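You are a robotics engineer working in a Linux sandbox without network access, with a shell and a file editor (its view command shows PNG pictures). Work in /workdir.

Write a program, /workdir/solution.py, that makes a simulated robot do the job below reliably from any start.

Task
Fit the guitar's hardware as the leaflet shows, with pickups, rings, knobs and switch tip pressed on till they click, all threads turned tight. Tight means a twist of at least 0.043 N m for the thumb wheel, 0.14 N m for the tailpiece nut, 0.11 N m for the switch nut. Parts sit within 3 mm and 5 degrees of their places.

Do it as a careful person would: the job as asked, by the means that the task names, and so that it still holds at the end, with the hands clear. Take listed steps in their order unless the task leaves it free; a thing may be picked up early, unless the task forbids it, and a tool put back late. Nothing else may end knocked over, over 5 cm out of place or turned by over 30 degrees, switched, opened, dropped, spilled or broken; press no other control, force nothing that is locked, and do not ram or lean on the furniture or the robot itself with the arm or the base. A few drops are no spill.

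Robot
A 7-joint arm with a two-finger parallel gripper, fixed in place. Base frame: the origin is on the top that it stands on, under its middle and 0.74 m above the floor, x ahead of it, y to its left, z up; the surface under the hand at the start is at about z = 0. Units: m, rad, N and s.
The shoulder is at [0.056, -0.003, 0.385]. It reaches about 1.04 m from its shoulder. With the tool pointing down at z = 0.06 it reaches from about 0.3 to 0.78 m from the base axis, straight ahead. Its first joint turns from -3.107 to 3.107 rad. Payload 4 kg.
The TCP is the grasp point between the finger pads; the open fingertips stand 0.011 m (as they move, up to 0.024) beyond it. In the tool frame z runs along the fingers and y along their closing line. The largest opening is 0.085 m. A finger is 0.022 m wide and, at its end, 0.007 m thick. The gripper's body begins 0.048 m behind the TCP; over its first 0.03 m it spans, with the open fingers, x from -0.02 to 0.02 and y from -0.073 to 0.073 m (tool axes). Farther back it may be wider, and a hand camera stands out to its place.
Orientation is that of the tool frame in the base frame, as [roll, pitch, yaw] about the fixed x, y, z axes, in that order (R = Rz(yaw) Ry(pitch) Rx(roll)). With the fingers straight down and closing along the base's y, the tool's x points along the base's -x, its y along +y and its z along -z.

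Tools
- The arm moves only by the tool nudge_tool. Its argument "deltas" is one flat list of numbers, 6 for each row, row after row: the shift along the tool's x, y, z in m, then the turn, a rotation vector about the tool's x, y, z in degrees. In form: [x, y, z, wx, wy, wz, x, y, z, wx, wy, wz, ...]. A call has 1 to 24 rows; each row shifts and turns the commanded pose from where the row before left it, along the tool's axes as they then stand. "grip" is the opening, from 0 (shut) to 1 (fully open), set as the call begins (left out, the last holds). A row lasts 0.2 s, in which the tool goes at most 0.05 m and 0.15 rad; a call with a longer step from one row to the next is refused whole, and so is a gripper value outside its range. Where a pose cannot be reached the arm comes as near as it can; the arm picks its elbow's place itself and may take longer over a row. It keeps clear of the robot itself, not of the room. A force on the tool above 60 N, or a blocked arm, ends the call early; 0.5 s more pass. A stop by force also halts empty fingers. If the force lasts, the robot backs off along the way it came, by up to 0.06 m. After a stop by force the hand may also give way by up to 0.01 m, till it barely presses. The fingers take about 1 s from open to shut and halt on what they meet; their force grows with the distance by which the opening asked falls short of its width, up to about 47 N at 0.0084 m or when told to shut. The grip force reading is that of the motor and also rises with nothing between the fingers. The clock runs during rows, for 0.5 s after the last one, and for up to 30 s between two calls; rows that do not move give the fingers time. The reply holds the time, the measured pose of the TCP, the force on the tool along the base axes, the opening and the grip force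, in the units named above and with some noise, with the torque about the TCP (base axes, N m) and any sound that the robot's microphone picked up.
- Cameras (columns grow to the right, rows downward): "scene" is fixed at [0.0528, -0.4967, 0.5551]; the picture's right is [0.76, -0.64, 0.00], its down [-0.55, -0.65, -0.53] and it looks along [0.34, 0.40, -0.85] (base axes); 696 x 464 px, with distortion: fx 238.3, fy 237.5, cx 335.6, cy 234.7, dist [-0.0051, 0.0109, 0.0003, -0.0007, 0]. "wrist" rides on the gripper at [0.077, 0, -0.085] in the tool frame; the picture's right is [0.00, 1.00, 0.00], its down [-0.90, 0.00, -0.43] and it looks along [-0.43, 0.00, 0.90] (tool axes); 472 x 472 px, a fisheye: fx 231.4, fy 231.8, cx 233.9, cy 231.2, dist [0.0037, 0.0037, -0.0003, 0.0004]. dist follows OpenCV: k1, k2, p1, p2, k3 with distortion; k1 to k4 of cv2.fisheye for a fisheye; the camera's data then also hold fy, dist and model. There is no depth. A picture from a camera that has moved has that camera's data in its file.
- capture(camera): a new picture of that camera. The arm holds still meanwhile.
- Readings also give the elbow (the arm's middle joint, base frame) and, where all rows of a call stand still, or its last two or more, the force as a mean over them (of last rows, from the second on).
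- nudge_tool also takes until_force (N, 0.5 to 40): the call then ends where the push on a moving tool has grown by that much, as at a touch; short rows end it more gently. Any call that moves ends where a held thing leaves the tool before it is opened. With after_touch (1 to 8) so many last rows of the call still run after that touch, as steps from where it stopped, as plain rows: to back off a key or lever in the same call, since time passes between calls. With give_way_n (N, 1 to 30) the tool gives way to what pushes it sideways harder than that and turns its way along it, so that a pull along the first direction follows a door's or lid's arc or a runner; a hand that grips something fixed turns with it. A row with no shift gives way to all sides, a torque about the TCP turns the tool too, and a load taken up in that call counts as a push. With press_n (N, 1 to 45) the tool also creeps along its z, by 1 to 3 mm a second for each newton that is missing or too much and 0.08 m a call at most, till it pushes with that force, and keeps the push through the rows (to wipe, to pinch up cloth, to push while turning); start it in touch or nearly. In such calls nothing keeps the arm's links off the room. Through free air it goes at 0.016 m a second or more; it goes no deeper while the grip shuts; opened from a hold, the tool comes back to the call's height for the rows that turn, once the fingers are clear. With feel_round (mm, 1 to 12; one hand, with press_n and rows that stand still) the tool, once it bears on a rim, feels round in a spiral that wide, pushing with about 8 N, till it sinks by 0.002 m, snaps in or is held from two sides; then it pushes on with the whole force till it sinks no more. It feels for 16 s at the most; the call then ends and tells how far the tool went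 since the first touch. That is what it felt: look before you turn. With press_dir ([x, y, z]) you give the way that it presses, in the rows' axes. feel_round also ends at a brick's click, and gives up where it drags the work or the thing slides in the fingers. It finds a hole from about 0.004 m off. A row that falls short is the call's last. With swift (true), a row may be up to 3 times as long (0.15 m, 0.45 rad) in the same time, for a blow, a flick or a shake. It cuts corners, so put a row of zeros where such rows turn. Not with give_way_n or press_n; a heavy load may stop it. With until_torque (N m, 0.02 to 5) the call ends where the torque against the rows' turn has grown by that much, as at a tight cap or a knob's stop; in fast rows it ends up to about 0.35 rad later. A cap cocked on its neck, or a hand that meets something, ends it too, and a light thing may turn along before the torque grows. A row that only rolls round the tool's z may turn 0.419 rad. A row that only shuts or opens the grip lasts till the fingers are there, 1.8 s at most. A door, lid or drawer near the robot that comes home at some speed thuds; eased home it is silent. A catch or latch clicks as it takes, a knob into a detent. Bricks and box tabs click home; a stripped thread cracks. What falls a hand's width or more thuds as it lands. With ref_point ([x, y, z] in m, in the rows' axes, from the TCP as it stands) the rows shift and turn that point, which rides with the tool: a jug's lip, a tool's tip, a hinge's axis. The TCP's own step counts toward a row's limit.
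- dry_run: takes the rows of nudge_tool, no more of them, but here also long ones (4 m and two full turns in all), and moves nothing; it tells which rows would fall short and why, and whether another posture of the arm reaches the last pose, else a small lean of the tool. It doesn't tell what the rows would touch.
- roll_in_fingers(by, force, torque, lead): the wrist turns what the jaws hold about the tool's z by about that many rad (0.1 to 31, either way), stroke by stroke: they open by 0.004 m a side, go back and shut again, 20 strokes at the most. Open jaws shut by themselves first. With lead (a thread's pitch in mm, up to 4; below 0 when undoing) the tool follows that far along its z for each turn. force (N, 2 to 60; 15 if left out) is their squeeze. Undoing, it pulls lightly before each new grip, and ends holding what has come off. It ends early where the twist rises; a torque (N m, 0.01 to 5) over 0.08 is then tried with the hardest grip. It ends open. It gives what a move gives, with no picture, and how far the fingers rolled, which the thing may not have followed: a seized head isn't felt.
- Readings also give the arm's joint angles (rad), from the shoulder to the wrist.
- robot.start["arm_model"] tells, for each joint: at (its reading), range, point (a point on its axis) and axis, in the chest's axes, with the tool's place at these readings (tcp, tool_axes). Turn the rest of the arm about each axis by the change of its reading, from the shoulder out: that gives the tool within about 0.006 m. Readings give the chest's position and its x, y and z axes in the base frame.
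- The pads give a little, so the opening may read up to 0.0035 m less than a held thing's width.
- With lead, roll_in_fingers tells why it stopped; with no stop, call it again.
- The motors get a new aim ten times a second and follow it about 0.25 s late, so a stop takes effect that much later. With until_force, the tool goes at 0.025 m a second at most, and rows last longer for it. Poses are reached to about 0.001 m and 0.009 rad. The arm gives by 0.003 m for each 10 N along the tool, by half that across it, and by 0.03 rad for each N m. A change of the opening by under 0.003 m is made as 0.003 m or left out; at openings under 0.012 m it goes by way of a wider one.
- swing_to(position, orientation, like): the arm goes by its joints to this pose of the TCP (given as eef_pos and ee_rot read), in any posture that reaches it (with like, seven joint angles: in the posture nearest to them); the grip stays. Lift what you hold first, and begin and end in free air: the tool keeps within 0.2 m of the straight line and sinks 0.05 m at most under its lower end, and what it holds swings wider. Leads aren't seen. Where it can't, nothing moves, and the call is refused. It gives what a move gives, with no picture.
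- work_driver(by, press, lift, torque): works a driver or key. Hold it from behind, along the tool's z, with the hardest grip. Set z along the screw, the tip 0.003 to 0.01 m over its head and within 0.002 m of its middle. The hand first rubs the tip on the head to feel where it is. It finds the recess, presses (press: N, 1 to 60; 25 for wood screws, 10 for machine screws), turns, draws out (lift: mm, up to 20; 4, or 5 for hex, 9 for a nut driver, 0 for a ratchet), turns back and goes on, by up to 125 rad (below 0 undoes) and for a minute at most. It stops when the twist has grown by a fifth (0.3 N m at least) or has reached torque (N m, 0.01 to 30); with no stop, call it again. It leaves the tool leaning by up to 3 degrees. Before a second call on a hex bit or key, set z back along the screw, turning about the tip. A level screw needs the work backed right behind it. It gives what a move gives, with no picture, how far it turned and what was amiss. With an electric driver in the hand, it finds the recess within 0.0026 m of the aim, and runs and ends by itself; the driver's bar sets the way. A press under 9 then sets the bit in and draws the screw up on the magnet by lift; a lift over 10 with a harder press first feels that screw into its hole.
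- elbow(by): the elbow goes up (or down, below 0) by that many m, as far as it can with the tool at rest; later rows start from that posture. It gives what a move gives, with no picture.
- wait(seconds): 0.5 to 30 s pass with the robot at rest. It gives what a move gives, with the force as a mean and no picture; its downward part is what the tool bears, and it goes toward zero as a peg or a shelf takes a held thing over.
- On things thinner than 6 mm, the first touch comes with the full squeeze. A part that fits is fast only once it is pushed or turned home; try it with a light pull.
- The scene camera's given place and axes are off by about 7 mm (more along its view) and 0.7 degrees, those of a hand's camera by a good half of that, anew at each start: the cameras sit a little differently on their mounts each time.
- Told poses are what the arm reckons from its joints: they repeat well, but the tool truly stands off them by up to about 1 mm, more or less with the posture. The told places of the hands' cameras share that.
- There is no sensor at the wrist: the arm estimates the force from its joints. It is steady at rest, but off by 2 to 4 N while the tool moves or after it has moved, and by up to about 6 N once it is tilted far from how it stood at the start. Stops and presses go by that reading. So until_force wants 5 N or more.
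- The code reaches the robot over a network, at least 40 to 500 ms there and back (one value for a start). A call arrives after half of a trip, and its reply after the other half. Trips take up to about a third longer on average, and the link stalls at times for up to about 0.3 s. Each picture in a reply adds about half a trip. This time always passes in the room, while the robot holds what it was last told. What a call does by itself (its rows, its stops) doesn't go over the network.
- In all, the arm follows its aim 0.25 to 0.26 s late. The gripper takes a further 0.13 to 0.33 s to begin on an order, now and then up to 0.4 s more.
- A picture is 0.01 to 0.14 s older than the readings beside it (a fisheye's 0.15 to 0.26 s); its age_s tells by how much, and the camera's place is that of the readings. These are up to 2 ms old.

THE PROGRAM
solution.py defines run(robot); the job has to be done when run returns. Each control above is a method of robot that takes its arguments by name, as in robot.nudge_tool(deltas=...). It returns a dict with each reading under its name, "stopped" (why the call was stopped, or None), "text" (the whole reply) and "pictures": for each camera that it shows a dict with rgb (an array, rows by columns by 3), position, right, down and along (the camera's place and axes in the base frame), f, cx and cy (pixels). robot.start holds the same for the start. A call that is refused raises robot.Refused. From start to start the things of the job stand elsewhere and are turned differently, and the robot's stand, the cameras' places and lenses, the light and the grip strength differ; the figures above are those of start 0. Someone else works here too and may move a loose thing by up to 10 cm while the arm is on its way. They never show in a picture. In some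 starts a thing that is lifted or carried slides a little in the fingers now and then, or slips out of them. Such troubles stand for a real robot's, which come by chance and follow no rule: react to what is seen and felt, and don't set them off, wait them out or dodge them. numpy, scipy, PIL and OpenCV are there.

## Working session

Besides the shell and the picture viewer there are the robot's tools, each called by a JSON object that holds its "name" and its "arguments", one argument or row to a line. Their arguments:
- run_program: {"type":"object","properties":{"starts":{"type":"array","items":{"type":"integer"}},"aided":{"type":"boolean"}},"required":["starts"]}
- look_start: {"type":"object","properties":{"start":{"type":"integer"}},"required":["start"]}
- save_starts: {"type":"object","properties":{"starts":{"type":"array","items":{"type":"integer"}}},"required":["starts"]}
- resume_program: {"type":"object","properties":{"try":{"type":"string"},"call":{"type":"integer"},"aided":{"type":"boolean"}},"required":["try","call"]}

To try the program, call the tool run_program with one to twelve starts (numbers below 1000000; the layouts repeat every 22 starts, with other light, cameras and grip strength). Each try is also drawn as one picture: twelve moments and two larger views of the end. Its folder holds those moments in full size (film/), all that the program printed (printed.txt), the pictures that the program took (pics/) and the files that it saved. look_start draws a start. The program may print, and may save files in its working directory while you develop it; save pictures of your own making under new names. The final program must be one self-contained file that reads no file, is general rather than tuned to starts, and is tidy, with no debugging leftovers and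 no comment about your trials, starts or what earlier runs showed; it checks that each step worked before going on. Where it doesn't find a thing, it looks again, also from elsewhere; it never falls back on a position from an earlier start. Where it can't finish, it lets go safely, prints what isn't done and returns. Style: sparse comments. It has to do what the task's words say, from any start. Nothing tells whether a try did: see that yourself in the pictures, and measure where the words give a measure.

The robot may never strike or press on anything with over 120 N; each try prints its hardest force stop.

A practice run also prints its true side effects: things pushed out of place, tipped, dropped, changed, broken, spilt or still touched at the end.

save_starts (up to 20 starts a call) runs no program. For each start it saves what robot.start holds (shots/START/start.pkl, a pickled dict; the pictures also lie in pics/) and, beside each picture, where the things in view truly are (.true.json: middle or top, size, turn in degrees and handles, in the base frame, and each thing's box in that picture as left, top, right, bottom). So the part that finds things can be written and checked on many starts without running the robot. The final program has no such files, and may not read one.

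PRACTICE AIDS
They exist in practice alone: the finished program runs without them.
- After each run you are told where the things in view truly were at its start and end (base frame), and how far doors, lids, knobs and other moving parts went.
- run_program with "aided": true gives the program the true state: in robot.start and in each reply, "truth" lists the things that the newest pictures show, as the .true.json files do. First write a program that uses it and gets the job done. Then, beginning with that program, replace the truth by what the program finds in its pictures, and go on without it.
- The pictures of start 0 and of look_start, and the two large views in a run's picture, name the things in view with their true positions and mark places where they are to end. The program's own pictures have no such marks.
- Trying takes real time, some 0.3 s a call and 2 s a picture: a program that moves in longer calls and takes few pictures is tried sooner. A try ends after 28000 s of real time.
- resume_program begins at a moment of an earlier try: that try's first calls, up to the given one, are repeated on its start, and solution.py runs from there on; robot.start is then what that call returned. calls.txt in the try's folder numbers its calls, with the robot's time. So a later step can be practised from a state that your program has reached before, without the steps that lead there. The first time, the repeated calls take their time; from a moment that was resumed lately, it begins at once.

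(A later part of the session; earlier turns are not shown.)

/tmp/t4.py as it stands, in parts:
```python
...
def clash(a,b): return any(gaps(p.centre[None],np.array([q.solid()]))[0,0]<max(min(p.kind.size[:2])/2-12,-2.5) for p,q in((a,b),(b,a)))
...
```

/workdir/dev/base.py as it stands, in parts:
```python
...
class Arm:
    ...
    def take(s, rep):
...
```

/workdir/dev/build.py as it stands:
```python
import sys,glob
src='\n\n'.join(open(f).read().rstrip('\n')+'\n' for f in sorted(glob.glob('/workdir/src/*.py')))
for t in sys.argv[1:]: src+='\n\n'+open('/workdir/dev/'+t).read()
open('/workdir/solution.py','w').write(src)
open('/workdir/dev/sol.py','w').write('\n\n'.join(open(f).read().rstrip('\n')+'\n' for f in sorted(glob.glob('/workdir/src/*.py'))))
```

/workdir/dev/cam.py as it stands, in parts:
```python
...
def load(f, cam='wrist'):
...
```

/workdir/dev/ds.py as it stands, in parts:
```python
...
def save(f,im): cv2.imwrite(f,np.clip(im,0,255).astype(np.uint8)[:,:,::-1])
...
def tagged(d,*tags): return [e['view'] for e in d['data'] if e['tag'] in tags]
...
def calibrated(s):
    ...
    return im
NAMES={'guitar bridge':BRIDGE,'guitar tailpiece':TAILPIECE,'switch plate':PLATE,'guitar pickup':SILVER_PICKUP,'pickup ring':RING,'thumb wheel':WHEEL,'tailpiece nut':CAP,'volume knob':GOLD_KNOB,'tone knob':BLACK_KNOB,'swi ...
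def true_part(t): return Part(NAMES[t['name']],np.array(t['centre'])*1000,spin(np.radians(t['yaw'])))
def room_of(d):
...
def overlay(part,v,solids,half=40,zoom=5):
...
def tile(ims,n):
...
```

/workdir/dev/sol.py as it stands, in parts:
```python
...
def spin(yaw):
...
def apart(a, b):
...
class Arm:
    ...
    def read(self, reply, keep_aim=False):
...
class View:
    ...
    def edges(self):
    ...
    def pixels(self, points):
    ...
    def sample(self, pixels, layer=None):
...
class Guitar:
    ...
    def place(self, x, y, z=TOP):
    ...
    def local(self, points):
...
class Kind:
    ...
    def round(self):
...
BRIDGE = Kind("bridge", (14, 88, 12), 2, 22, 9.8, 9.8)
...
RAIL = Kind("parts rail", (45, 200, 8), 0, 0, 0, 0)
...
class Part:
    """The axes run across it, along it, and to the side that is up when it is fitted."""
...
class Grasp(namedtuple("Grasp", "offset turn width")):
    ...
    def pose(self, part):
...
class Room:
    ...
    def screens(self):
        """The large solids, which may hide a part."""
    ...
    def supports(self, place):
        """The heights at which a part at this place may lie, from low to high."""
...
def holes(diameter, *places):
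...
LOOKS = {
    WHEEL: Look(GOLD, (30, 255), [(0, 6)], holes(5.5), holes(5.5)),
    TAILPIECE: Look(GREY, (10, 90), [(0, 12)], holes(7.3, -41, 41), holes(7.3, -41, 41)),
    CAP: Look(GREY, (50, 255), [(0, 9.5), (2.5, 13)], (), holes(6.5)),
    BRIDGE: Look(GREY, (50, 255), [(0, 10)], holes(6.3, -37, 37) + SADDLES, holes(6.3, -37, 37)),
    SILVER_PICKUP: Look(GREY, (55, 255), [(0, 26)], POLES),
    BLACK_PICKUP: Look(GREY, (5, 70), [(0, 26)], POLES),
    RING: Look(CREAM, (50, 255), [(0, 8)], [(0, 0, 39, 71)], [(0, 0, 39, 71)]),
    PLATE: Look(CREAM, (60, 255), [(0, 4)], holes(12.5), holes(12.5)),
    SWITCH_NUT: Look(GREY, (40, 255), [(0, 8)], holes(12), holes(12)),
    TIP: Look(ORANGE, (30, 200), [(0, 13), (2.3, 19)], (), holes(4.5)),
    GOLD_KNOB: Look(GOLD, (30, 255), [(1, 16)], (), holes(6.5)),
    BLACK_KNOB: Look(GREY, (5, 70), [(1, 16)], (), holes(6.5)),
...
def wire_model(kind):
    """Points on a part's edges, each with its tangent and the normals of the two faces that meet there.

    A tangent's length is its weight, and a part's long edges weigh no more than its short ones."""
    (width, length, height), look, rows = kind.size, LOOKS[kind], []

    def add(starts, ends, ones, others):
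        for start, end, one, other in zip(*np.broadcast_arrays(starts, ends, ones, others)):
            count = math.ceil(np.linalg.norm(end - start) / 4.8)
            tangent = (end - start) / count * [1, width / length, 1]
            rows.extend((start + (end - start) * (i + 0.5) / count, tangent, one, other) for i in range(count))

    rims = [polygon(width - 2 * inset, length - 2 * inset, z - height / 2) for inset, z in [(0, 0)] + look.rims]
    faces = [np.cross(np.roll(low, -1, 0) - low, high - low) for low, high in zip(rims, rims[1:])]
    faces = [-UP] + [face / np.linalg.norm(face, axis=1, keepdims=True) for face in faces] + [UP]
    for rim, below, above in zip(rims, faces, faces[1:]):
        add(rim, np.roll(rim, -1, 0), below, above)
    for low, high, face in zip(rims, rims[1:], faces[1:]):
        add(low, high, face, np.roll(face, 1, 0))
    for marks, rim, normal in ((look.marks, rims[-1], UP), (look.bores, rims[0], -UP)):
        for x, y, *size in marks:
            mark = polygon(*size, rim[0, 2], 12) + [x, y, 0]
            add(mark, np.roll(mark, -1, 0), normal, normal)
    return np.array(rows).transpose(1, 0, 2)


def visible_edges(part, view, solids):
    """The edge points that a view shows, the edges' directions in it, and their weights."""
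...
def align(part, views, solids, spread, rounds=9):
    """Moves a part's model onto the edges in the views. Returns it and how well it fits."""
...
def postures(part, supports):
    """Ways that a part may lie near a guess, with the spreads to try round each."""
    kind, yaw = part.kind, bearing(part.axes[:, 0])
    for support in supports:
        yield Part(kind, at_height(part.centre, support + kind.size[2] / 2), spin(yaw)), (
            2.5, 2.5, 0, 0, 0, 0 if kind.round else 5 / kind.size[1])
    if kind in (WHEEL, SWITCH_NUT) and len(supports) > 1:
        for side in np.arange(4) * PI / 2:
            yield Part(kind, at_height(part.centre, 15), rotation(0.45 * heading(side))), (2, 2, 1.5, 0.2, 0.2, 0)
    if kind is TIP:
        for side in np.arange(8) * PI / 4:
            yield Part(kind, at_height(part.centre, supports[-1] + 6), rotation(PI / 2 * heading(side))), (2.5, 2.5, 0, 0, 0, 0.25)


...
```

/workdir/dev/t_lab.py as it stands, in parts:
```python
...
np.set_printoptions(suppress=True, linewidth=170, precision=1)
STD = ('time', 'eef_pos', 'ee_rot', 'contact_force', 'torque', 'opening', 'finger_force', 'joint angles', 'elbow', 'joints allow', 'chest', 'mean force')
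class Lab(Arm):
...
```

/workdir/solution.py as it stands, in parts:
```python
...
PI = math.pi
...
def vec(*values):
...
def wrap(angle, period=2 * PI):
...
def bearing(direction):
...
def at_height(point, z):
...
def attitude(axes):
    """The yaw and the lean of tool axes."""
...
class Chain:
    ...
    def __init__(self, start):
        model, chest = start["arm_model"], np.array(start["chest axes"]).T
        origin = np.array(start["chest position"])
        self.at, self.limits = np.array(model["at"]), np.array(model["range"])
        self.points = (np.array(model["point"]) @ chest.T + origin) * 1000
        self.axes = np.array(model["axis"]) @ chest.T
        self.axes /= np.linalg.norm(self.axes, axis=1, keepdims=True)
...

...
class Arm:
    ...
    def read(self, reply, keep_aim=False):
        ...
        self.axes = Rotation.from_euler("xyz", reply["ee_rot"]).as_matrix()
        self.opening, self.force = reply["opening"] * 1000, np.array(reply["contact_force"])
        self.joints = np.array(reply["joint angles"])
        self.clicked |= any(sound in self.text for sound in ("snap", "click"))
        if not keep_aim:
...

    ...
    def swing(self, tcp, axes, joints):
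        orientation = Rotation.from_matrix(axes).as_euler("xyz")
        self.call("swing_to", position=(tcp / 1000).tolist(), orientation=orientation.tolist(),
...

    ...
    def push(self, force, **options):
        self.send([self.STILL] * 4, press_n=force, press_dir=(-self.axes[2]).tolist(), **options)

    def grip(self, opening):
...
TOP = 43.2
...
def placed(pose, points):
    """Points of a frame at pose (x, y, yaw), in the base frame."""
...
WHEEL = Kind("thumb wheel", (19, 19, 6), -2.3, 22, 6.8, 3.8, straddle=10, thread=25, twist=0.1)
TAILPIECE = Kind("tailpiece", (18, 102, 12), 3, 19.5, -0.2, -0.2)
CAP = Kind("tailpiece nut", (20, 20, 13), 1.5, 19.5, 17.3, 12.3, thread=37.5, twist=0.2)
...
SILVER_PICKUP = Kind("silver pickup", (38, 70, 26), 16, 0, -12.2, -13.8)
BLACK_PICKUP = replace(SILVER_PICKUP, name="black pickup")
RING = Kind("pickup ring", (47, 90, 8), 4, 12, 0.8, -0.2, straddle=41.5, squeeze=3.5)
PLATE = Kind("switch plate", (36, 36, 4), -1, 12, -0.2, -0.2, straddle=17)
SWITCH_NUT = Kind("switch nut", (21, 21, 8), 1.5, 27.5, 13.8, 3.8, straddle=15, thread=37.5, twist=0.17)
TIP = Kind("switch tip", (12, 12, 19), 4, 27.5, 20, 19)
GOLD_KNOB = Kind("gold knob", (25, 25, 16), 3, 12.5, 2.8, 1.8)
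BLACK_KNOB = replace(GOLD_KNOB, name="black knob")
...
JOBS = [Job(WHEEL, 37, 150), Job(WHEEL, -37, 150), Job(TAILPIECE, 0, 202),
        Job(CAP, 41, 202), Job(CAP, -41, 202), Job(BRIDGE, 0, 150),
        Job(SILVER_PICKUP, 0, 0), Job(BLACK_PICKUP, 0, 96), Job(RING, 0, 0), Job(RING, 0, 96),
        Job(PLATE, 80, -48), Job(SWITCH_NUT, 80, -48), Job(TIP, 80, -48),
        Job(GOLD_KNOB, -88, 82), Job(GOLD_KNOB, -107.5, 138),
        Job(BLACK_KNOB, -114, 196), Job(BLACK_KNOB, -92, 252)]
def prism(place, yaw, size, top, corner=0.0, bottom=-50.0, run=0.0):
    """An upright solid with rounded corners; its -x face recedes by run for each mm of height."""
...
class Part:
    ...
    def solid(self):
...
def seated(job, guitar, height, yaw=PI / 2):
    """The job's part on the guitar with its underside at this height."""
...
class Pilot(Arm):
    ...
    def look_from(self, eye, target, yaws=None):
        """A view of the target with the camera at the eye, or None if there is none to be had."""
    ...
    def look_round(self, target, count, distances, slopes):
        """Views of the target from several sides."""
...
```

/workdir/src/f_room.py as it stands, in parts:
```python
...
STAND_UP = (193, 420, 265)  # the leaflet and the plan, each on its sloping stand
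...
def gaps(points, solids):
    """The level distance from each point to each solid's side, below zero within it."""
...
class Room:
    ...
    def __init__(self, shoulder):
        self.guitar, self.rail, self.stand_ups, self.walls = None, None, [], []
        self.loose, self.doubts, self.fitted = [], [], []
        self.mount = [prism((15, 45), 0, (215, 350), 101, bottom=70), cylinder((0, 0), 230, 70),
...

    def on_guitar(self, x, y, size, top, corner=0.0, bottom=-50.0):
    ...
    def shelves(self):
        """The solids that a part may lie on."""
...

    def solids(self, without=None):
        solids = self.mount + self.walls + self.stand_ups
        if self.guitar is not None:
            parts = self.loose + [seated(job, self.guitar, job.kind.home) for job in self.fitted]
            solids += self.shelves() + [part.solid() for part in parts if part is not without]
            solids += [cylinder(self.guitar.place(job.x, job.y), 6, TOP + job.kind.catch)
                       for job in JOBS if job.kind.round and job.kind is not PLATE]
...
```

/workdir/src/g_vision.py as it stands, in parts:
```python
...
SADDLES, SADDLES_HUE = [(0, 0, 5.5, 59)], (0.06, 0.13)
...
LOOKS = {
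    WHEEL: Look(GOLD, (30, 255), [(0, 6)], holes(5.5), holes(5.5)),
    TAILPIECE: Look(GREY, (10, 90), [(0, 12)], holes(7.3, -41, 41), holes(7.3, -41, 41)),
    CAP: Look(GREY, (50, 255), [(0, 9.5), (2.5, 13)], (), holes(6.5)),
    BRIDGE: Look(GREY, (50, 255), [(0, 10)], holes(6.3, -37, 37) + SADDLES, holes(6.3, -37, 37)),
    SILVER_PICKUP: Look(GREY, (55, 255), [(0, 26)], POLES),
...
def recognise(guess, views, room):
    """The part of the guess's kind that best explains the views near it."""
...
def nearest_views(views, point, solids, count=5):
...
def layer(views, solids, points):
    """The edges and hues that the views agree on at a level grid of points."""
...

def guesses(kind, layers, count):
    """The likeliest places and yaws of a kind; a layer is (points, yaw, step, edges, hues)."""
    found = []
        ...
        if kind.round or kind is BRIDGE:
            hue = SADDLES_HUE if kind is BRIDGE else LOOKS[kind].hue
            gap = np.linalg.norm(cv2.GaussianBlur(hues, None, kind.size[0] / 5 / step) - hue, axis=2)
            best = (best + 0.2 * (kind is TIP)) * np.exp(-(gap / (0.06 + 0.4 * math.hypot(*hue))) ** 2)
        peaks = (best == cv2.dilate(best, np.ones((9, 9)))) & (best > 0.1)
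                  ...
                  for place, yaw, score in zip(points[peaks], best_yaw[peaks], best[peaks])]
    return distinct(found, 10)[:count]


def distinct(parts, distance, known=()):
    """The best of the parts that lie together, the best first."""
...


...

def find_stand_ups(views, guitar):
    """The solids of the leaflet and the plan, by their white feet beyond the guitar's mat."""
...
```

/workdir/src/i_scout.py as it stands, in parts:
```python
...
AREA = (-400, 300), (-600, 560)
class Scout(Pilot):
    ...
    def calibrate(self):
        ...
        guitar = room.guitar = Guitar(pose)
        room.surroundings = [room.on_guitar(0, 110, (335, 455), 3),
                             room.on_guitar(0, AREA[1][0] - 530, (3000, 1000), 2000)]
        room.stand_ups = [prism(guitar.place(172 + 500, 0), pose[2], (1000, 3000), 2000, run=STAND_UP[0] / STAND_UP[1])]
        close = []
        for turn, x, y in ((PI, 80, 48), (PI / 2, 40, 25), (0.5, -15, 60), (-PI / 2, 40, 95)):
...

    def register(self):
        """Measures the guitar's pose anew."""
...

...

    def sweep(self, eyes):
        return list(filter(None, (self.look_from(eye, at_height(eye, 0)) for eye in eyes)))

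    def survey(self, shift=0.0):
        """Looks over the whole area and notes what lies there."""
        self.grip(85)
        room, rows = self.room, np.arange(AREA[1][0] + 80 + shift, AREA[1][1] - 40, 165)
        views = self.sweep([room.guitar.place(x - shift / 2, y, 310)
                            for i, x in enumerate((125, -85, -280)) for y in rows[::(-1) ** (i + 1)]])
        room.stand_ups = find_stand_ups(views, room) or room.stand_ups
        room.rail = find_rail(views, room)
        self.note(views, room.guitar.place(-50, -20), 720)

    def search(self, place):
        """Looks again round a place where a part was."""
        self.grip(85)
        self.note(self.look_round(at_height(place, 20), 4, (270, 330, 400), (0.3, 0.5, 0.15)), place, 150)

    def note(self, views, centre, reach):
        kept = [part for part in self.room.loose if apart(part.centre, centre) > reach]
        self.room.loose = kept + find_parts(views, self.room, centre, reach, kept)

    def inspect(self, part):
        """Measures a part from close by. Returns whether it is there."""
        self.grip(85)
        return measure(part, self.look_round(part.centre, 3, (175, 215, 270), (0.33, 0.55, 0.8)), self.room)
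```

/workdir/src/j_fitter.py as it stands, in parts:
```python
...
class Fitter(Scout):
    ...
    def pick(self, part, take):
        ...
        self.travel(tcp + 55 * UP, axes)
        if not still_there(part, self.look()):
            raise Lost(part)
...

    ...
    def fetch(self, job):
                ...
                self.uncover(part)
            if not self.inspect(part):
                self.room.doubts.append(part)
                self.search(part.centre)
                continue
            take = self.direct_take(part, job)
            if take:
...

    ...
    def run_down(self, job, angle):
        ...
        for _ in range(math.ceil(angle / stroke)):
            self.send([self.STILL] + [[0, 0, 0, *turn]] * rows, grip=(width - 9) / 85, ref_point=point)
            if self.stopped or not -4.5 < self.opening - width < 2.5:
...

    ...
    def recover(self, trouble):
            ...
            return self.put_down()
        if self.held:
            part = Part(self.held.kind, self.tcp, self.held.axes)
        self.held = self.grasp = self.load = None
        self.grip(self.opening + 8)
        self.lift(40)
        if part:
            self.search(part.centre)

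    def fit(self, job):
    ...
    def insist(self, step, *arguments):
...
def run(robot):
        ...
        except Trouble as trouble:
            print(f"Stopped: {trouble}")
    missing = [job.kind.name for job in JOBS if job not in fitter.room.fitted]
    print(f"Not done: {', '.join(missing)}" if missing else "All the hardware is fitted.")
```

```bash
cd /workdir && python - <<'E'
s=open('src/g_vision.py').read()
s=s.replace('''            hue = SADDLES_HUE if kind is BRIDGE else LOOKS[kind].hue
            gap = np.linalg.norm(cv2.GaussianBlur(hues, None, kind.size[0] / 5 / step) - hue, axis=2)
''','''            hue, radius = (SADDLES_HUE, 1.5) if kind is BRIDGE else (LOOKS[kind].hue, kind.size[0] / 2 - 3)
            band = cv2.circle(np.zeros((25, 25)), (12, 12), round(radius / step), 1)
            gap = np.linalg.norm(cv2.filter2D(hues, -1, band / band.sum()) - hue, axis=2)
''')
open('src/g_vision.py','w').write(s)
E
python dev/build.py; (python /tmp/t4.py 2 3 > /tmp/o1 &  python /tmp/t4.py 5 8 > /tmp/o2; wait); cat /tmp/o1 /tmp/o2
cat > /tmp/t5.py <<'E'
import sys,time; sys.path.insert(0,'/workdir/dev')
from ds import *
ims=[]
for s in (2,3,5,8):
    d=calibrated(s); G=d['G']; room=room_of(d); so=room.screens()
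    room.rail=Part(RAIL,G.place(-134.5,-231,4),spin(G.pose[2]))
    for t in d['truth']:
        if t['name'] in('switch tip',) or (t['name'] in('thumb wheel','switch nut') and t['tilt']>5):
            p=true_part(t); print(s,t)
            vs=[e['view'] for e in d['data'] if e['tag']=='close' and e['part']['name']==t['name'] and apart(np.array(e['part']['centre'])*1000,p.centre)<3]
            vs+=nearest_views(tagged(d,'survey','under'),p.centre,so,2)
            q=recognise(p,vs,room); print(q.centre-p.centre,q.axes[:,2],q.score)
            for v in vs[:4]: ims.append(overlay(q,v,so,22,7))
save('tmp/a.png',tile(ims,4))
E
python /tmp/t5.py
```

```text
start 2 t 17.0 rail [-133.79 -230.96    4.  ] 0.55 0.05952371331188366
  OK switch plate 0.77, black knob 0.75, pickup ring 0.72, black knob 0.69, black pickup 0.65, gold knob 0.65, gold knob 0.63, switch nut 0.59, thumb wheel 0.56, tailpiece 0.56, thumb wheel 0.54, silver pickup 0.49, tailpiece nut 0.46, pickup ring 0.45, tailpiece nut 0.40, bridge 0.35
  FALSE switch tip 0.45 [-293. -286.    6.], bridge 0.18 [ -70. -137.    6.], bridge 0.16 [ -67. -270.    6.], bridge 0.16 [ -67. -236.    6.], bridge 0.16 [ -70. -176.    6.], tailpiece 0.14 [179. -31.   6.]
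  missed []
start 3 t 17.1 rail [-134.92 -230.55    4.  ] 0.52 -179.76196564100388
  OK switch plate 0.78, pickup ring 0.73, black knob 0.69, gold knob 0.64, black knob 0.64, black pickup 0.62, gold knob 0.59, switch nut 0.58, thumb wheel 0.53, silver pickup 0.52, pickup ring 0.52, tailpiece 0.51, tailpiece nut 0.45, tailpiece nut 0.44, bridge 0.37, switch tip 0.32, thumb wheel 0.25[ 1.4 -0.3 -5. ]
  FALSE bridge 0.16 [ -70. -168.    6.], bridge 0.13 [ -70. -133.    6.]
  missed []
start 5 t 16.5 rail [-134.04 -231.58    4.  ] 0.47 -0.22065140962395388
  OK switch plate 0.76, pickup ring 0.67, black knob 0.65, black pickup 0.65, gold knob 0.62, pickup ring 0.61, black knob 0.60, gold knob 0.56, switch tip 0.55, tailpiece 0.53, thumb wheel 0.52, switch nut 0.50, tailpiece nut 0.47, tailpiece nut 0.45[-2.2  1.2 -0.5], silver pickup 0.44, thumb wheel 0.40, bridge 0.25
  FALSE bridge 0.15 [ -69. -138.    6.], bridge 0.14 [ -69. -175.    6.]
  missed []
start 8 t 17.3 rail [-135.16 -230.65    4.  ] 0.51 -0.16668615240305013
  OK switch plate 0.78, pickup ring 0.74, black pickup 0.69, gold knob 0.67, black knob 0.66, thumb wheel 0.65, switch nut 0.60, pickup ring 0.59, thumb wheel 0.58, tailpiece 0.57, silver pickup 0.48, tailpiece nut 0.42, tailpiece nut 0.42, switch tip 0.42, bridge 0.41, black knob 0.40, gold knob 0.31
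  FALSE bridge 0.16 [ -68. -169.    6.], bridge 0.15 [ -71. -136.    6.]
  missed []
3 {'name': 'thumb wheel', 'centre': [0.172, -0.246, 0.016], 'size': [0.019, 0.019, 0.006], 'yaw': -84.0, 'tilt': 34, 'foot_top_z': [0.007, 0.025]}
[ 1.25 -0.43 -5.  ] [0. 0. 1.] 0.46178798027174867
3 {'name': 'switch tip', 'centre': [0.472, -0.371, 0.006], 'size': [0.012, 0.012, 0.019], 'yaw': -52.0, 'tilt': 90, 'foot_top_z': [0.0, 0.012]}
[0.4  0.76 0.  ] [-0.61  0.79 -0.  ] 0.5531666660097753
5 {'name': 'switch tip', 'centre': [0.126, -0.664, 0.01], 'size': [0.012, 0.012, 0.019], 'yaw': -120.0, 'tilt': 0, 'foot_top_z': [0.0, 0.019]}
[-1.42  1.08 -0.5 ] [0. 0. 1.] 0.5546910092026877
8 {'name': 'switch tip', 'centre': [0.493, -0.459, 0.006], 'size': [0.012, 0.012, 0.019], 'yaw': -125.0, 'tilt': 90, 'foot_top_z': [0.0, 0.012]}
[ 0.33 -0.15  0.  ] [0.56 0.83 0.  ] 0.5147914750374497
```

View /workdir/tmp/a.png

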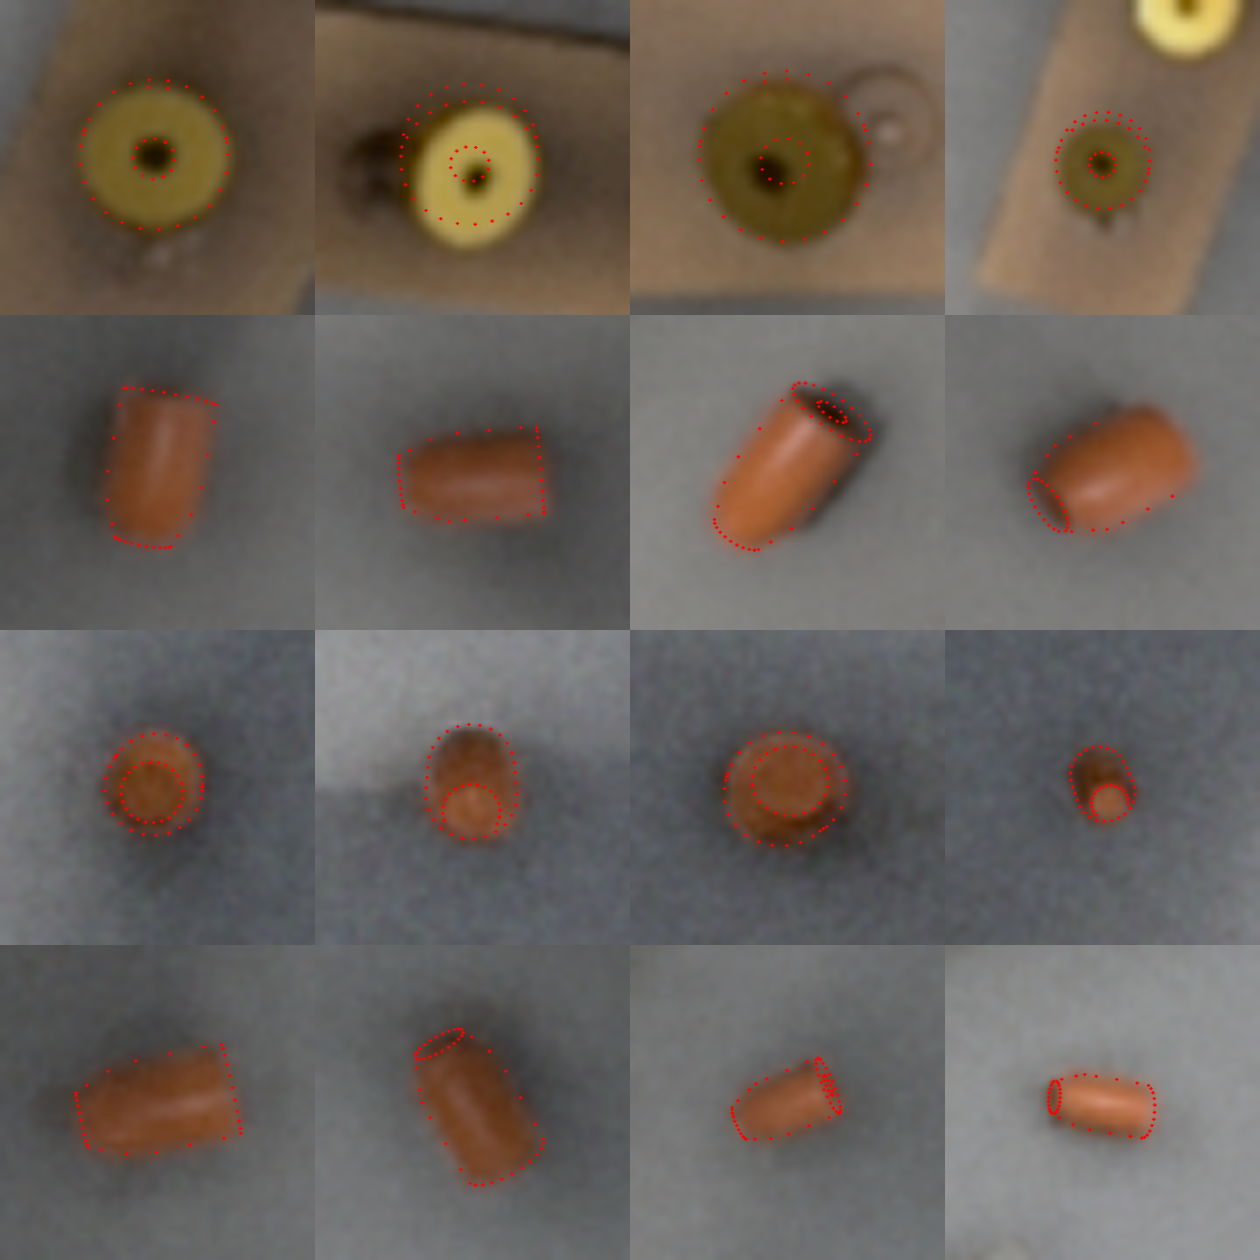

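```bash
cd /workdir && python - <<'E'
s=open('src/g_vision.py').read()
s=s.replace("for inset, z in [(0, 0)] + look.rims]","for inset, z in look.rims]")
import re
s=s.replace("[(0, 6)], holes(5.5)","[(0, 0), (0, 6)], holes(5.5)").replace("[(0, 12)], holes(7.3","[(0, 0), (0, 12)], holes(7.3").replace("[(0, 9.5), (2.5, 13)]","[(0, 0), (0, 9.5), (2.5, 13)]").replace("[(0, 10)], holes(6.3","[(0, 0), (0, 10)], holes(6.3").replace("[(0, 26)]","[(0, 0), (0, 26)]").replace("[(0, 8)]","[(0, 0), (0, 8)]").replace("[(0, 4)]","[(0, 0), (0, 4)]").replace("[(0, 13), (2.3, 19)]","[(0, 0), (0, 13), (2.3, 19)]").replace("[(1, 16)]","[(0, 0), (1, 16)]")
s=s.replace("and len(supports) > 1:","and supports[0] == RAIL.size[2]:")
open('src/g_vision.py','w').write(s)
E
python dev/build.py; cat > /tmp/t6.py <<'E'
import sys,time; sys.path.insert(0,'/workdir/dev')
from ds import *
import sol
cases={}
for s in (2,3,5,8):
    d=calibrated(s); G=d['G']; room=room_of(d); so=room.screens()
    for t in d['truth']:
        if t['name'] in NAMES and t['tilt']<3:
            p=true_part(t)
            if abs(G.local(p.centre)[0])<45 and G.local(p.centre)[1]<0: continue
            vs=[e['view'] for e in d['data'] if e['tag']=='close' and e['part']['name']==t['name'] and apart(np.array(e['part']['centre'])*1000,p.centre)<3]
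            vs+=nearest_views(tagged(d,'survey','under'),p.centre,so,2)
            q,sc=align(p,vs,so,(1,1,0,0,0,0 if p.kind.round else .01))
            cases.setdefault(p.kind,[]).append((q,vs,so))
def score(kind):
    wire_model.cache_clear(); out=[]
    for q,vs,so in cases[kind]:
        tot=0;w=0
        for v in vs:
            pts,dirs,wt=visible_edges(q,v,so[:1])
            if len(pts): tot+=((v.sample(v.pixels(pts+q.centre)[None],v.edges[1])[0]@[1,1j])*dirs).real@wt; w+=wt.sum()
        out.append(tot/w)
    return np.mean(out)
for kind in cases:
    look=LOOKS[kind]; rims=[list(r) for r in look.rims]; ds=0.
    def setl(rims,ds):
        LOOKS[kind]=look._replace(rims=[tuple(r) for r in rims],marks=[(x,y,a+ds,b+ds) for x,y,a,b in look.marks]); return score(kind)
    b0=best=setl(rims,ds)
    for step in (1,.5,.5,.25):
        for i in range(len(rims)):
            for j in (0,1):
                if (i,j)==(0,1): continue
                for sg in (1,-1):
                    r=[list(x) for x in rims]; r[i][j]+=sg*step*(1+j); sc=setl(r,ds)
                    if sc>best+.002: best,rims=sc,r
        for sg in (1,-1):
            sc=setl(rims,ds+sg*step)
            if sc>best+.002: best,ds=sc,ds+sg*step
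    print(kind.name,len(cases[kind]),'%.2f -> %.2f'%(b0,best),rims,ds)
E
python /tmp/t6.py
```

```text
bridge 4 0.51 -> 0.58 [[2.25, 0], [0, 9.0]] 0.5
tailpiece 4 0.59 -> 0.59 [[0, 0], [0, 12]] 0.0
switch plate 4 0.80 -> 0.89 [[1.5, 0], [0, 4.5]] 0.5
silver pickup 8 0.65 -> 0.67 [[0.5, 0], [0.5, 26]] 0.0
pickup ring 6 0.84 -> 0.89 [[1.5, 0], [0, 8]] 0.0
thumb wheel 7 0.62 -> 0.71 [[2.25, 0], [0.5, 7.0]] -0.25
tailpiece nut 8 0.45 -> 0.51 [[0, 0], [1, 7.5], [2.75, 11]] 0.0
gold knob 7 0.68 -> 0.70 [[0.5, 0], [1.25, 16]] 0.0
black knob 7 0.67 -> 0.70 [[0.5, 0], [1, 15.0]] 0.0
switch nut 4 0.66 -> 0.74 [[2.25, 0], [0.25, 8.5]] 0.5
switch tip 1 0.63 -> 0.63 [[0, 0], [0, 13], [2.3, 19]] 0.0
```

```bash
cd /workdir && python - <<'E'
s=open('src/g_vision.py').read()
s=s.replace("[(0, 0), (0, 6)], holes(5.5), holes(5.5)","[(0.5, 0), (0.5, 6.3)], holes(5.3), holes(5.3)")
s=s.replace("[(0, 0), (0, 9.5), (2.5, 13)]","[(0.2, 0), (0.8, 8), (2.7, 11.5)]")
s=s.replace("[(0, 0), (0, 10)], holes(6.3, -37, 37) + SADDLES, holes(6.3, -37, 37)","[(0.3, 0), (0, 9.3)], holes(6.6, -37, 37) + SADDLES, holes(6.6, -37, 37)")
s=s.replace("[(0, 0), (0, 26)]","[(0.5, 0), (0.5, 26)]").replace("[(0, 0), (1, 16)]","[(0.5, 0), (1.2, 15.6)]")
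s=s.replace("[(0, 0), (0, 8)], holes(12), holes(12)","[(0.3, 0), (0.3, 8)], holes(12.4), holes(12.4)")
i=s.index('def distinct'); j=s.index('def find_stand_ups')
s=s[:i]+'''def clash(one, other):
    """Whether two parts claim the same place."""
    return any(gaps(a.centre[None], np.array([b.solid()]))[0, 0] < max(min(a.kind.size[:2]) / 2 - 12, -2.5)
               for a, b in ((one, other), (other, one)))


def distinct(parts, known=()):
    """The parts that clash with none before them and with no known one."""
    kept = list(known)
    for part in parts:
        if not any(clash(part, other) for other in kept):
            kept.append(part)
    return kept[len(known):]


def best_first(parts):
    return sorted(parts, key=lambda part: -part.score)


def find_parts(views, room, kinds, box, base):
    """The parts that may lie on a level, within a box of the guitar's frame."""
    solids, step, pose, heights = room.screens(), 1.6, room.guitar.pose, vec(7, 14, 23)
    x, y = np.meshgrid(*(np.arange(*ends, step) for ends in box))
    grids = [placed(pose, np.dstack([x, y, np.full_like(x, base + z)])) for z in heights]
    layers = [(points, pose[2], step, *layer(views, solids, points)) for points in grids]
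    for kind in kinds:
        own = [layers[np.argmin(np.abs(heights - kind.size[2]))]]
        found = [guess for guess in guesses(kind, layers if kind.round else own)
                 if abs(room.supports(guess.centre)[0] - base) < 20 or room.supports(guess.centre)[-1] > base > 0]
        yield best_first(recognise(guess, nearest_views(views, guess.centre, solids), room) for guess in found[:6])


def measure(guess, views, room):
    """What close views show near a guess: a part of its kind or of a similar one, or None."""
    similar = WHEEL, CAP, SWITCH_NUT, GOLD_KNOB, BLACK_KNOB
    part = best_first(recognise(replace(guess, kind=kind), views, room)
                      for kind in (similar if guess.kind in similar else [guess.kind]))[0]
    return part if part.score > 0.27 else None


def still_there(part, view, room):
    """False if the view shows that the part is gone or has moved."""
    solids = room.screens()
    if visible_edges(part, view, solids)[2].sum() < 0.4:
        return True
    seen, score = align(part, [view], solids, (2, 2, 0, 0, 0, 0), 6)
    return score > 0.17 and apart(seen.centre, part.centre) < 3


'''+s[j:]
s=s.replace('''def guesses(kind, layers, count):
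    """The likeliest places and yaws of a kind; a layer is (points, yaw, step, edges, hues)."""''','''def guesses(kind, layers):
    """The likeliest places and yaws of a kind; a layer is (points, yaw, step, edges, hues)."""''')
s=s.replace("    return distinct(found, 10)[:count]","    return distinct(best_first(found)[:60])")
open('src/g_vision.py','w').write(s)

s=open('src/i_scout.py').read()
i=s.index('        room.surroundings'); j=s.index('        close = []')
s=s[:i]+'''        room.walls = [room.on_guitar(0, AREA[1][0] - 530, (3000, 1000), 2000)]
        room.stand_ups = [prism(guitar.place(172 + 500, 0), pose[2], (1000, 3000), 2000, run=STAND_UP[0] / STAND_UP[2])]
'''+s[j:]
i=s.index('    def sweep')
s=s[:i]+'''    def survey(self, shift=0.0):
        """Looks over the whole area, and under the neck, and notes what lies there."""
        self.grip(85)
        room, place, rows = self.room, self.room.guitar.place, np.arange(-520 + shift, 520, 165)
        shots = [((x - shift / 2, y, 310), (x, y, 0))
                 for x, way in ((125, -1), (-85, 1), (-280, -1)) for y in rows[::way]]
        shots += [((x, y + shift / 2, 170), (0, y, 0)) for x, y in ((-150, -400), (-150, -200), (130, -200), (130, -400))]
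        views = list(filter(None, (self.look_from(place(*eye), place(*target)) for eye, target in shots)))
        stand_ups = find_stand_ups(views, room.guitar)
        if len(stand_ups) == 2:
            room.stand_ups = stand_ups
        if room.rail is None:
            room.rail = next((rail for rail in next(find_parts(views, room, [RAIL], AREA, 0)) if rail.score > 0.25), None)
        room.doubts = []
        self.note(views, AREA)

    def search(self, place):
        """Looks again round a place where a part was."""
        self.grip(85)
        views = self.look_round(at_height(place, 20), 4, (270, 330, 400), (0.3, 0.5, 0.15))
        self.note(views, [(middle - 150, middle + 150) for middle in self.room.guitar.local(place)[:2]])

    def note(self, views, box):
        room = self.room
        wanted = [job.kind for job in JOBS if job not in room.fitted]
        kinds = dict.fromkeys(BLACK_PICKUP if kind is SILVER_PICKUP else kind for kind in wanted)
        found = [part for base in ((0, TOP) if room.dropped else (0,))
                 for parts in find_parts(views, room, kinds, box, base) for part in parts if part.score > 0.17
                 and not any(part.kind is doubt.kind and clash(part, doubt) for doubt in room.doubts)]
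        parts, room.loose = best_first(distinct(best_first(found) + room.loose, room.fitted_parts())), []
        for part in parts:
            if part.score > 0.4 or sum(other.kind is part.kind for other in room.loose) < wanted.count(part.kind):
                room.loose.append(part)

    def inspect(self, guess):
        """Measures a part from close by. Returns it, or None if nothing is there."""
        self.grip(85)
        room = self.room
        part = measure(guess, self.look_round(guess.centre, 3, (175, 215, 270), (0.33, 0.55, 0.8)), room)
        room.loose = [other for other in (part if other is guess else other for other in room.loose) if other]
        if part is None:
            room.doubts.append(guess)
            self.search(guess.centre)
        return part
'''
open('src/i_scout.py','w').write(s)

s=open('src/f_room.py').read()
s=s.replace("self.loose, self.doubts, self.fitted = [], [], []","self.loose, self.doubts, self.fitted, self.dropped = [], [], [], False")
s=s.replace('''    def solids(self, without=None):''','''    def fitted_parts(self):
        return [seated(job, self.guitar, job.kind.home) for job in self.fitted]

    def solids(self, without=None):''')
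s=s.replace('''            parts = self.loose + [seated(job, self.guitar, job.kind.home) for job in self.fitted]
            solids += self.shelves() + [part.solid() for part in parts if part is not without]
''','''            solids += self.shelves() + [part.solid() for part in self.loose + self.fitted_parts() if part is not without]
''')
open('src/f_room.py','w').write(s)

s=open('src/j_fitter.py').read()
s=s.replace("still_there(part, self.look())","still_there(part, self.look(), self.room)")
s=s.replace('''            if not self.inspect(part):
                self.room.doubts.append(part)
                self.search(part.centre)
                continue
''','''            part = self.inspect(part)
            if part is None or part.kind is not job.kind:
                continue
''')
s=s.replace('''        if self.held:
            part = Part(self.held.kind, self.tcp, self.held.axes)
        self.held = self.grasp = self.load = None
''','''        if self.held:
            part = Part(self.held.kind, self.tcp, self.held.axes)
        if part in self.room.loose:
            self.room.loose.remove(part)
        elif part:
            self.room.dropped = True
        self.held = self.grasp = self.load = None
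''')
open('src/j_fitter.py','w').write(s)
E
cat > dev/t_log.py <<'E'
import pickle, io, time, traceback
np.set_printoptions(suppress=True, linewidth=200, precision=1)
NAMES={'guitar bridge':BRIDGE,'guitar tailpiece':TAILPIECE,'switch plate':PLATE,'guitar pickup':SILVER_PICKUP,'pickup ring':RING,'thumb wheel':WHEEL,'tailpiece nut':CAP,'volume knob':GOLD_KNOB,'tone knob':BLACK_KNOB,'switch nut':SWITCH_NUT,'switch tip':TIP}
STD = ('time', 'eef_pos', 'ee_rot', 'contact_force', 'torque', 'opening', 'finger_force', 'joint angles', 'elbow', 'joints allow', 'chest', 'mean force')
CONST = list(LOOKS) + JOBS
STATE = None; FIRST = 0; LAST = 99; ONLY = None
class Pk(pickle.Pickler):
    def persistent_id(s, o): return next((str(i) for i, c in enumerate(CONST) if c is o), None)
class Upk(pickle.Unpickler):
    def persistent_load(s, i): return CONST[int(i)]
    def find_class(s, m, n): return globals()[n] if n in ('Part', 'Room', 'Guitar', 'Chain', 'Grasp') else super().find_class(m, n)
class Spy:
    def __init__(s, robot): s.r = robot; s.start = robot.start; s.Refused = robot.Refused; s.n = 0; s.truth = []; s.trace = open('trace.txt', 'w'); s.pics = []; s.t = 0
    def __getattr__(s, k):
        def f(**kw):
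            s.n += 1
            who = '>'.join(fr.name for fr in traceback.extract_stack()[:-1] if fr.name not in ('call', 'send', 'run', '<module>', 'work', 'insist', 'wrapped', '<genexpr>', 'f'))[-90:]
            d = {a: b for a, b in kw.items() if a not in ('deltas', 'like', 'orientation', 'position', 'ref_point', 'press_dir')}
            try: rep = getattr(s.r, k)(**kw)
            except s.Refused as e:
                print(s.n, who, k, 'REFUSED', e, file=s.trace, flush=True); raise
            if k == 'capture':
                s.truth = rep.get('truth', []); print(s.n, 'capture', len(s.pics), file=s.trace); s.pics.append(s.n)
            else:
                s.t = rep['time']
                att = np.degrees(attitude(Rotation.from_euler('xyz', rep['ee_rot']).as_matrix()))
                print(s.n, '%.0f' % s.t, who, k[:5], len(kw.get('deltas', ())) // 6, d or '', np.array(rep['eef_pos']) * 1000, att, 'F', np.array(rep['contact_force']), 'w %.1f %.0fN' % (rep['opening'] * 1000, rep['finger_force']),
                      [l[:110] for l in rep['text'].split('\n') if not l.startswith(STD)] or '', file=s.trace, flush=True)
            return rep
        return f
class Done(Exception): pass
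class Dev(Fitter):
    def __init__(s, robot):
        if STATE:
            s.__dict__.update(Upk(io.BytesIO(bytes.fromhex(STATE))).load()); s.robot = robot; robot.n = s.n
        else: super().__init__(robot)
        s.shots = []
    def say(s, *a): print('[%d %.0fs]' % (s.robot.n, s.robot.t), *a, flush=True)
    def err(s, part):
        T = [t for t in s.robot.truth if t['name'] in NAMES and NAMES[t['name']].size == part.kind.size]
        t = min(T, key=lambda t: apart(np.array(t['centre']) * 1000, part.centre), default=None)
        if t is None or apart(np.array(t['centre']) * 1000, part.centre) > 120: return ''
        return 'err %s dyaw %.0f tilt %s' % (part.centre - np.array(t['centre']) * 1000, 0 if part.kind.round else np.degrees(wrap(bearing(part.axes[:, 0]) - np.radians(t['yaw']), PI)), t['tilt'])
    def desc(s, p): return '%s %.2f %s up %.2f' % (p.kind.name, p.score, s.room.guitar.local(p.centre).round(), p.axes[2, 2])
    def look(s):
        v = super().look(); s.shots.append((s.robot.n, v.told, v.focal, v.centre, v.bend, v.opening, s.robot.truth)); return v
    def dump(s, name):
        s.n = s.robot.n; f = io.BytesIO(); Pk(f).dump({k: v for k, v in s.__dict__.items() if k not in ('robot', 'shots')}); open(name, 'wb').write(f.getvalue())
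        pickle.dump(s.shots, open('shots.pkl', 'wb'))
    def calibrate(s):
        super().calibrate(); s.say('guitar', s.room.guitar.pose * [1, 1, 57.3], 'mount', s.mount, 'gains', s.gains * 10)
    def register(s):
        super().register(); s.say('register', (s.room.guitar.pose - s.home) * [1, 1, 57.3])
    def turn_guitar(s, yaw):
        if abs(wrap(yaw - s.room.guitar.pose[2])) >= .008: s.say('turn to %.1f' % np.degrees(yaw - s.home[2]))
        super().turn_guitar(yaw)
    def note(s, views, box):
        t = time.process_time(); super().note(views, box); r = s.room
        s.say('noted', len(views), 'views %.0fs' % (time.process_time() - t), 'rail', r.rail and s.desc(r.rail), len(r.stand_ups), len(r.loose), 'lack', [k.name for k in {j.kind for j in JOBS} if sum(p.kind is k for p in r.loose) < sum(j.kind is k and j not in r.fitted for j in JOBS)], 'weak', [s.desc(p) for p in r.loose if p.score < .33])
    def inspect(s, guess):
        p = super().inspect(guess); s.say('inspect', s.desc(guess), '->', p and s.desc(p), p and s.err(p)); return p
    def pick(s, part, take):
        s.say('pick', np.degrees(attitude(take.pose[1])), 'w', take.width, take.opening); super().pick(part, take)
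    def put_down(s, job=None):
        super().put_down(job); s.say('put down', s.desc(s.room.loose[0]))
    def put_on(s, job):
        super().put_on(job); s.say('put on', np.degrees(attitude(s.axes)))
    def touch(s, job, height):
        h = super().touch(job, height); s.say('touch', h and round(h, 1), 'home', job.kind.home, 'lean %.0f' % np.degrees(attitude(s.axes)[1]), 'clicked' if s.clicked else ''); return h
    def fit(s, job):
        i = JOBS.index(job)
        if i > LAST: raise Done
        if not os.path.exists('state%02d.pkl' % i): s.dump('state%02d.pkl' % i); s.say('JOB', i, job.kind.name)
        super().fit(job)
    def work(s):
        if not STATE:
            s.insist(s.calibrate); s.home = s.room.guitar.pose.copy(); s.insist(s.survey)
        for i, job in enumerate(JOBS):
            if job not in s.room.fitted and (ONLY is None or i in ONLY):
                s.insist(s.fit, job); s.insist(s.turn_guitar, s.home[2])
import os
def run(robot):
    f = Dev(Spy(robot))
    try:
        for step in (f.work, f.withdraw):
            try: step()
            except Trouble as e: print('Stopped:', e)
            except Done: pass
    except Exception: print(traceback.format_exc()[-1500:])
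    f.dump('state99.pkl')
    print('Not done:', [j.kind.name for j in JOBS if j not in f.room.fitted], 'cpu %.0f' % time.process_time())
E
echo "LAST=1" > dev/t_opt.py; python dev/build.py t_log.py t_opt.py && python -c "import ast;ast.parse(open('solution.py').read())"
```

```text
(no output)
```

{"name": "run_program", "arguments": {
  "starts": [1],
  "aided": true
}}

```text
start 1: the program crashed; ended at 186 s after 110 calls; force stops 0; side effects: none; picture: runs/022_start1/film.png
truly, at the start (base frame, m): guitar bridge middle [0.505, -0.174, 0.006], turned -14.0 degrees; guitar tailpiece middle [0.472, -0.357, 0.006], turned -1.0 degrees; switch plate middle [0.168, -0.235, 0.018], turned 90.0 degrees; guitar pickup middle [0.164, 0.43, 0.013], turned -82.0 degrees; pickup ring middle [0.403, -0.17, 0.004], turned -2.0 degrees; guitar pickup middle [0.4, 0.493, 0.013], turned 107.0 degrees; pickup ring middle [0.398, -0.342, 0.004], turned 6.0 degrees; thumb wheel middle [0.168, -0.135, 0.019], turned -90.0 degrees; tailpiece nut middle [0.106, -0.218, 0.007], turned -175.0 degrees; thumb wheel middle [0.168, -0.186, 0.019], turned -87.0 degrees; tailpiece nut middle [0.03, -0.324, 0.007], turned -10.0 degrees; volume knob middle [0.233, -0.135, 0.008], turned -90.0 degrees; volume knob middle [0.103, -0.448, 0.008], turned -146.0 degrees; tone knob middle [0.327, -0.202, 0.008], turned -92.0 degrees; tone knob middle [0.231, -0.212, 0.008], turned -82.0 degrees; switch nut middle [0.168, -0.284, 0.02], turned -102.0 degrees
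truly, at the end (base frame, m): guitar tailpiece middle [0.472, -0.357, 0.006], turned -1.0 degrees; switch plate middle [0.168, -0.235, 0.018], turned 90.0 degrees; guitar pickup middle [0.164, 0.43, 0.013], turned -82.0 degrees; pickup ring middle [0.403, -0.17, 0.004], turned -2.0 degrees; guitar pickup middle [0.4, 0.493, 0.013], turned 107.0 degrees; pickup ring middle [0.398, -0.342, 0.004], turned 6.0 degrees; thumb wheel middle [0.168, -0.135, 0.019], turned -90.0 degrees; tailpiece nut middle [0.106, -0.218, 0.007], turned -175.0 degrees; thumb wheel middle [0.168, -0.186, 0.019], turned -87.0 degrees; tailpiece nut middle [0.03, -0.324, 0.007], turned -10.0 degrees; volume knob middle [0.233, -0.135, 0.008], turned -90.0 degrees; volume knob middle [0.103, -0.448, 0.008], turned -146.0 degrees; tone knob middle [0.327, -0.202, 0.008], turned -92.0 degrees; tone knob middle [0.231, -0.212, 0.008], turned -82.0 degrees; switch nut middle [0.168, -0.284, 0.02], turned -102.0 degrees; switch tip middle [0.485, -0.261, 0.006], turned 43.0 degrees
[38 66s] guitar [302.7  21.8  -0. ] mount [-3.2  5.2 -3.3  6.6 -5.1 -8.5] gains [10.4 10.9 11.1]
[110 185s] noted 21 views 16s rail parts rail 0.57 [-134. -231.    4.] up 1.00 2 17 lack [] weak ['bridge 0.32 [ 202. -195.    6.] up 1.00']
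Traceback (most recent call last):
  File "solution.py", line 1677, in run
    try: step()
         ~~~~^^
  File "solution.py", line 1671, in work
    s.insist(s.fit, job); s.insist(s.turn_guitar, s.home[2])
    ~~~~~~~~^^^^^^^^^^^^
  File "solution.py", line 1560, in insist
    return step(*arguments)
  File "solution.py", line 1664, in fit
    if not os.path.exists('state%02d.pkl' % i): s.dump('state%02d.pkl' % i); s.say('JOB', i, job.kind.name)
                                                ~~~~~~^^^^^^^^^^^^^^^^^^^^^
  File "solution.py", line 1639, in dump
    s.n = s.robot.n; f = io.BytesIO(); Pk(f).dump({k: v for k, v in s.__dict__.items() if k not in ('robot', 'shots')}); open(name, 'wb').write(f.getvalue())
                                       ~~~~~~~~~~^^^^^^^^^^^^^^^^^^^^^^^^^^^^^^^^^^^^^^^^^^^^^^^^^^^^^^^^^^^^^^^^^^^^^^
_pickle.PicklingError: Can't pickle <class '<run_path>.Chain'>: import of module '<run_path>' failed

Traceback (most recent call last):
  File "solution.py", line 1681, in run
    f.dump('state99.pkl')
    ~~~~~~^^^^^^^^^^^^^^^
  File "solution.py", line 1639, in dump
    s.n = s.robot.n; f = io.BytesIO(); Pk(f).dump({k: v for k, v in s.__dict__.items() if k not in ('robot', 'shots')}); open(name, 'wb').write(f.getvalue())
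                                       ~~~~~~~~~~^^^^^^^^^^^^^^^^^^^^^^^^^^^^^^^^^^^^^^^^^^^^^^^^^^^^^^^^^^^^^^^^^^^^^^
_pickle.PicklingError: Can't pickle <class '<run_path>.Chain'>: import of module '<run_path>' failed
```

```bash
cd /workdir && python - <<'E'
s=open('dev/t_log.py').read()
s=s.replace("CONST = list(LOOKS) + JOBS","CONST = list(LOOKS) + JOBS + [Part, Room, Guitar, Chain, Grasp]")
s=s.replace("    def find_class(s, m, n): return globals()[n] if n in ('Part', 'Room', 'Guitar', 'Chain', 'Grasp') else super().find_class(m, n)\n","")
s=s.replace('''class Pk(pickle.Pickler):
''','''class Pk(pickle._Pickler):
''')
open('dev/t_log.py','w').write(s)
E
cat > /tmp/t7.py <<'E'
import runpy,pickle,io
g=runpy.run_path('/workdir/solution.py')
st=pickle.load(open('/workdir/shots/1/start.pkl','rb'))
class R: start=st; Refused=Exception
f=g['Dev'](g['Spy'](R())); f.room.guitar=g['Guitar'](g['vec'](300,0,0)); f.grasp=g['Grasp'](1,2,3); f.room.loose=[g['Part'](g['TIP'],1,2)]
f.dump('/tmp/s.pkl'); d=g['Upk'](open('/tmp/s.pkl','rb')).load(); print(d['room'].loose,d['grasp'])
E
echo "LAST=5" > dev/t_opt.py; python dev/build.py t_log.py t_opt.py; cd /tmp && python t7.py; head -5 /workdir/runs/022_start1/calls.txt; head -5 /workdir/runs/022_start1/trace.txt; ls /workdir/runs/022_start1/pics | head -5; ls /workdir/runs/022_start1/
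```

```text
[Part(kind=Kind(name='switch tip', size=(12, 12, 19), hold=4, catch=27.5, rest=20, home=19, straddle=0.0, thread=0.0, twist=0.0, squeeze=9.0), centre=1, axes=2, score=1.0)] Grasp(offset=1, turn=2, width=3)
1 7.8 s swing_to
2 9.0 s wait
3 9.2 s capture
4 12.0 s swing_to
5 13.2 s wait
1 8 _run_module_as_main>_run_code>calibrate>calibrate>find_guitar>travel>swing swing 0  [ 251.3 -160.5  380.1] [-220.2   -0. ] F [-1.9 -0.4 -1.7] w 85.1 0N 
2 9 _run_module_as_main>_run_code>calibrate>calibrate>find_guitar>look>look wait 0 {'seconds': 0.5} [ 251.4 -160.5  379.9] [-220.2   -0. ] F [-2.  -0.4 -1.7] w 85.1 0N 
3 capture 0
4 12 _run_module_as_main>_run_code>calibrate>calibrate>find_guitar>travel>swing swing 0  [310.    0.6 379.8] [-179.9    0.1] F [ 0.2 -0.8 -0.3] w 85.1 0N 
5 13 _run_module_as_main>_run_code>calibrate>calibrate>find_guitar>look>look wait 0 {'seconds': 0.5} [310.    0.2 379.7] [-179.9    0.1] F [ 0.2 -0.9 -0.3] w 85.1 0N 
000_scene.json
000_scene.png
000_wrist.json
000_wrist.png
004_wrist.json
calls.txt
film
film.png
pics
printed.txt
solution.py
trace.txt
```

```bash
cd /workdir && sed -i "s/if fr.name not in ('call',/if fr.name not in ('_run_module_as_main', '_run_code', 'call',/; s/who = '>'.join(fr.name for fr in traceback.extract_stack()\[:-1\] if/who = '>'.join({fr.name: 0 for fr in traceback.extract_stack()[:-1] if/; s/'<genexpr>', 'f'))\[-90:\]/'<genexpr>', 'f', 'fit')})[-60:]/" dev/t_log.py && python dev/build.py t_log.py t_opt.py && python -c "import ast;ast.parse(open('solution.py').read())"
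```

```text
(no output)
```

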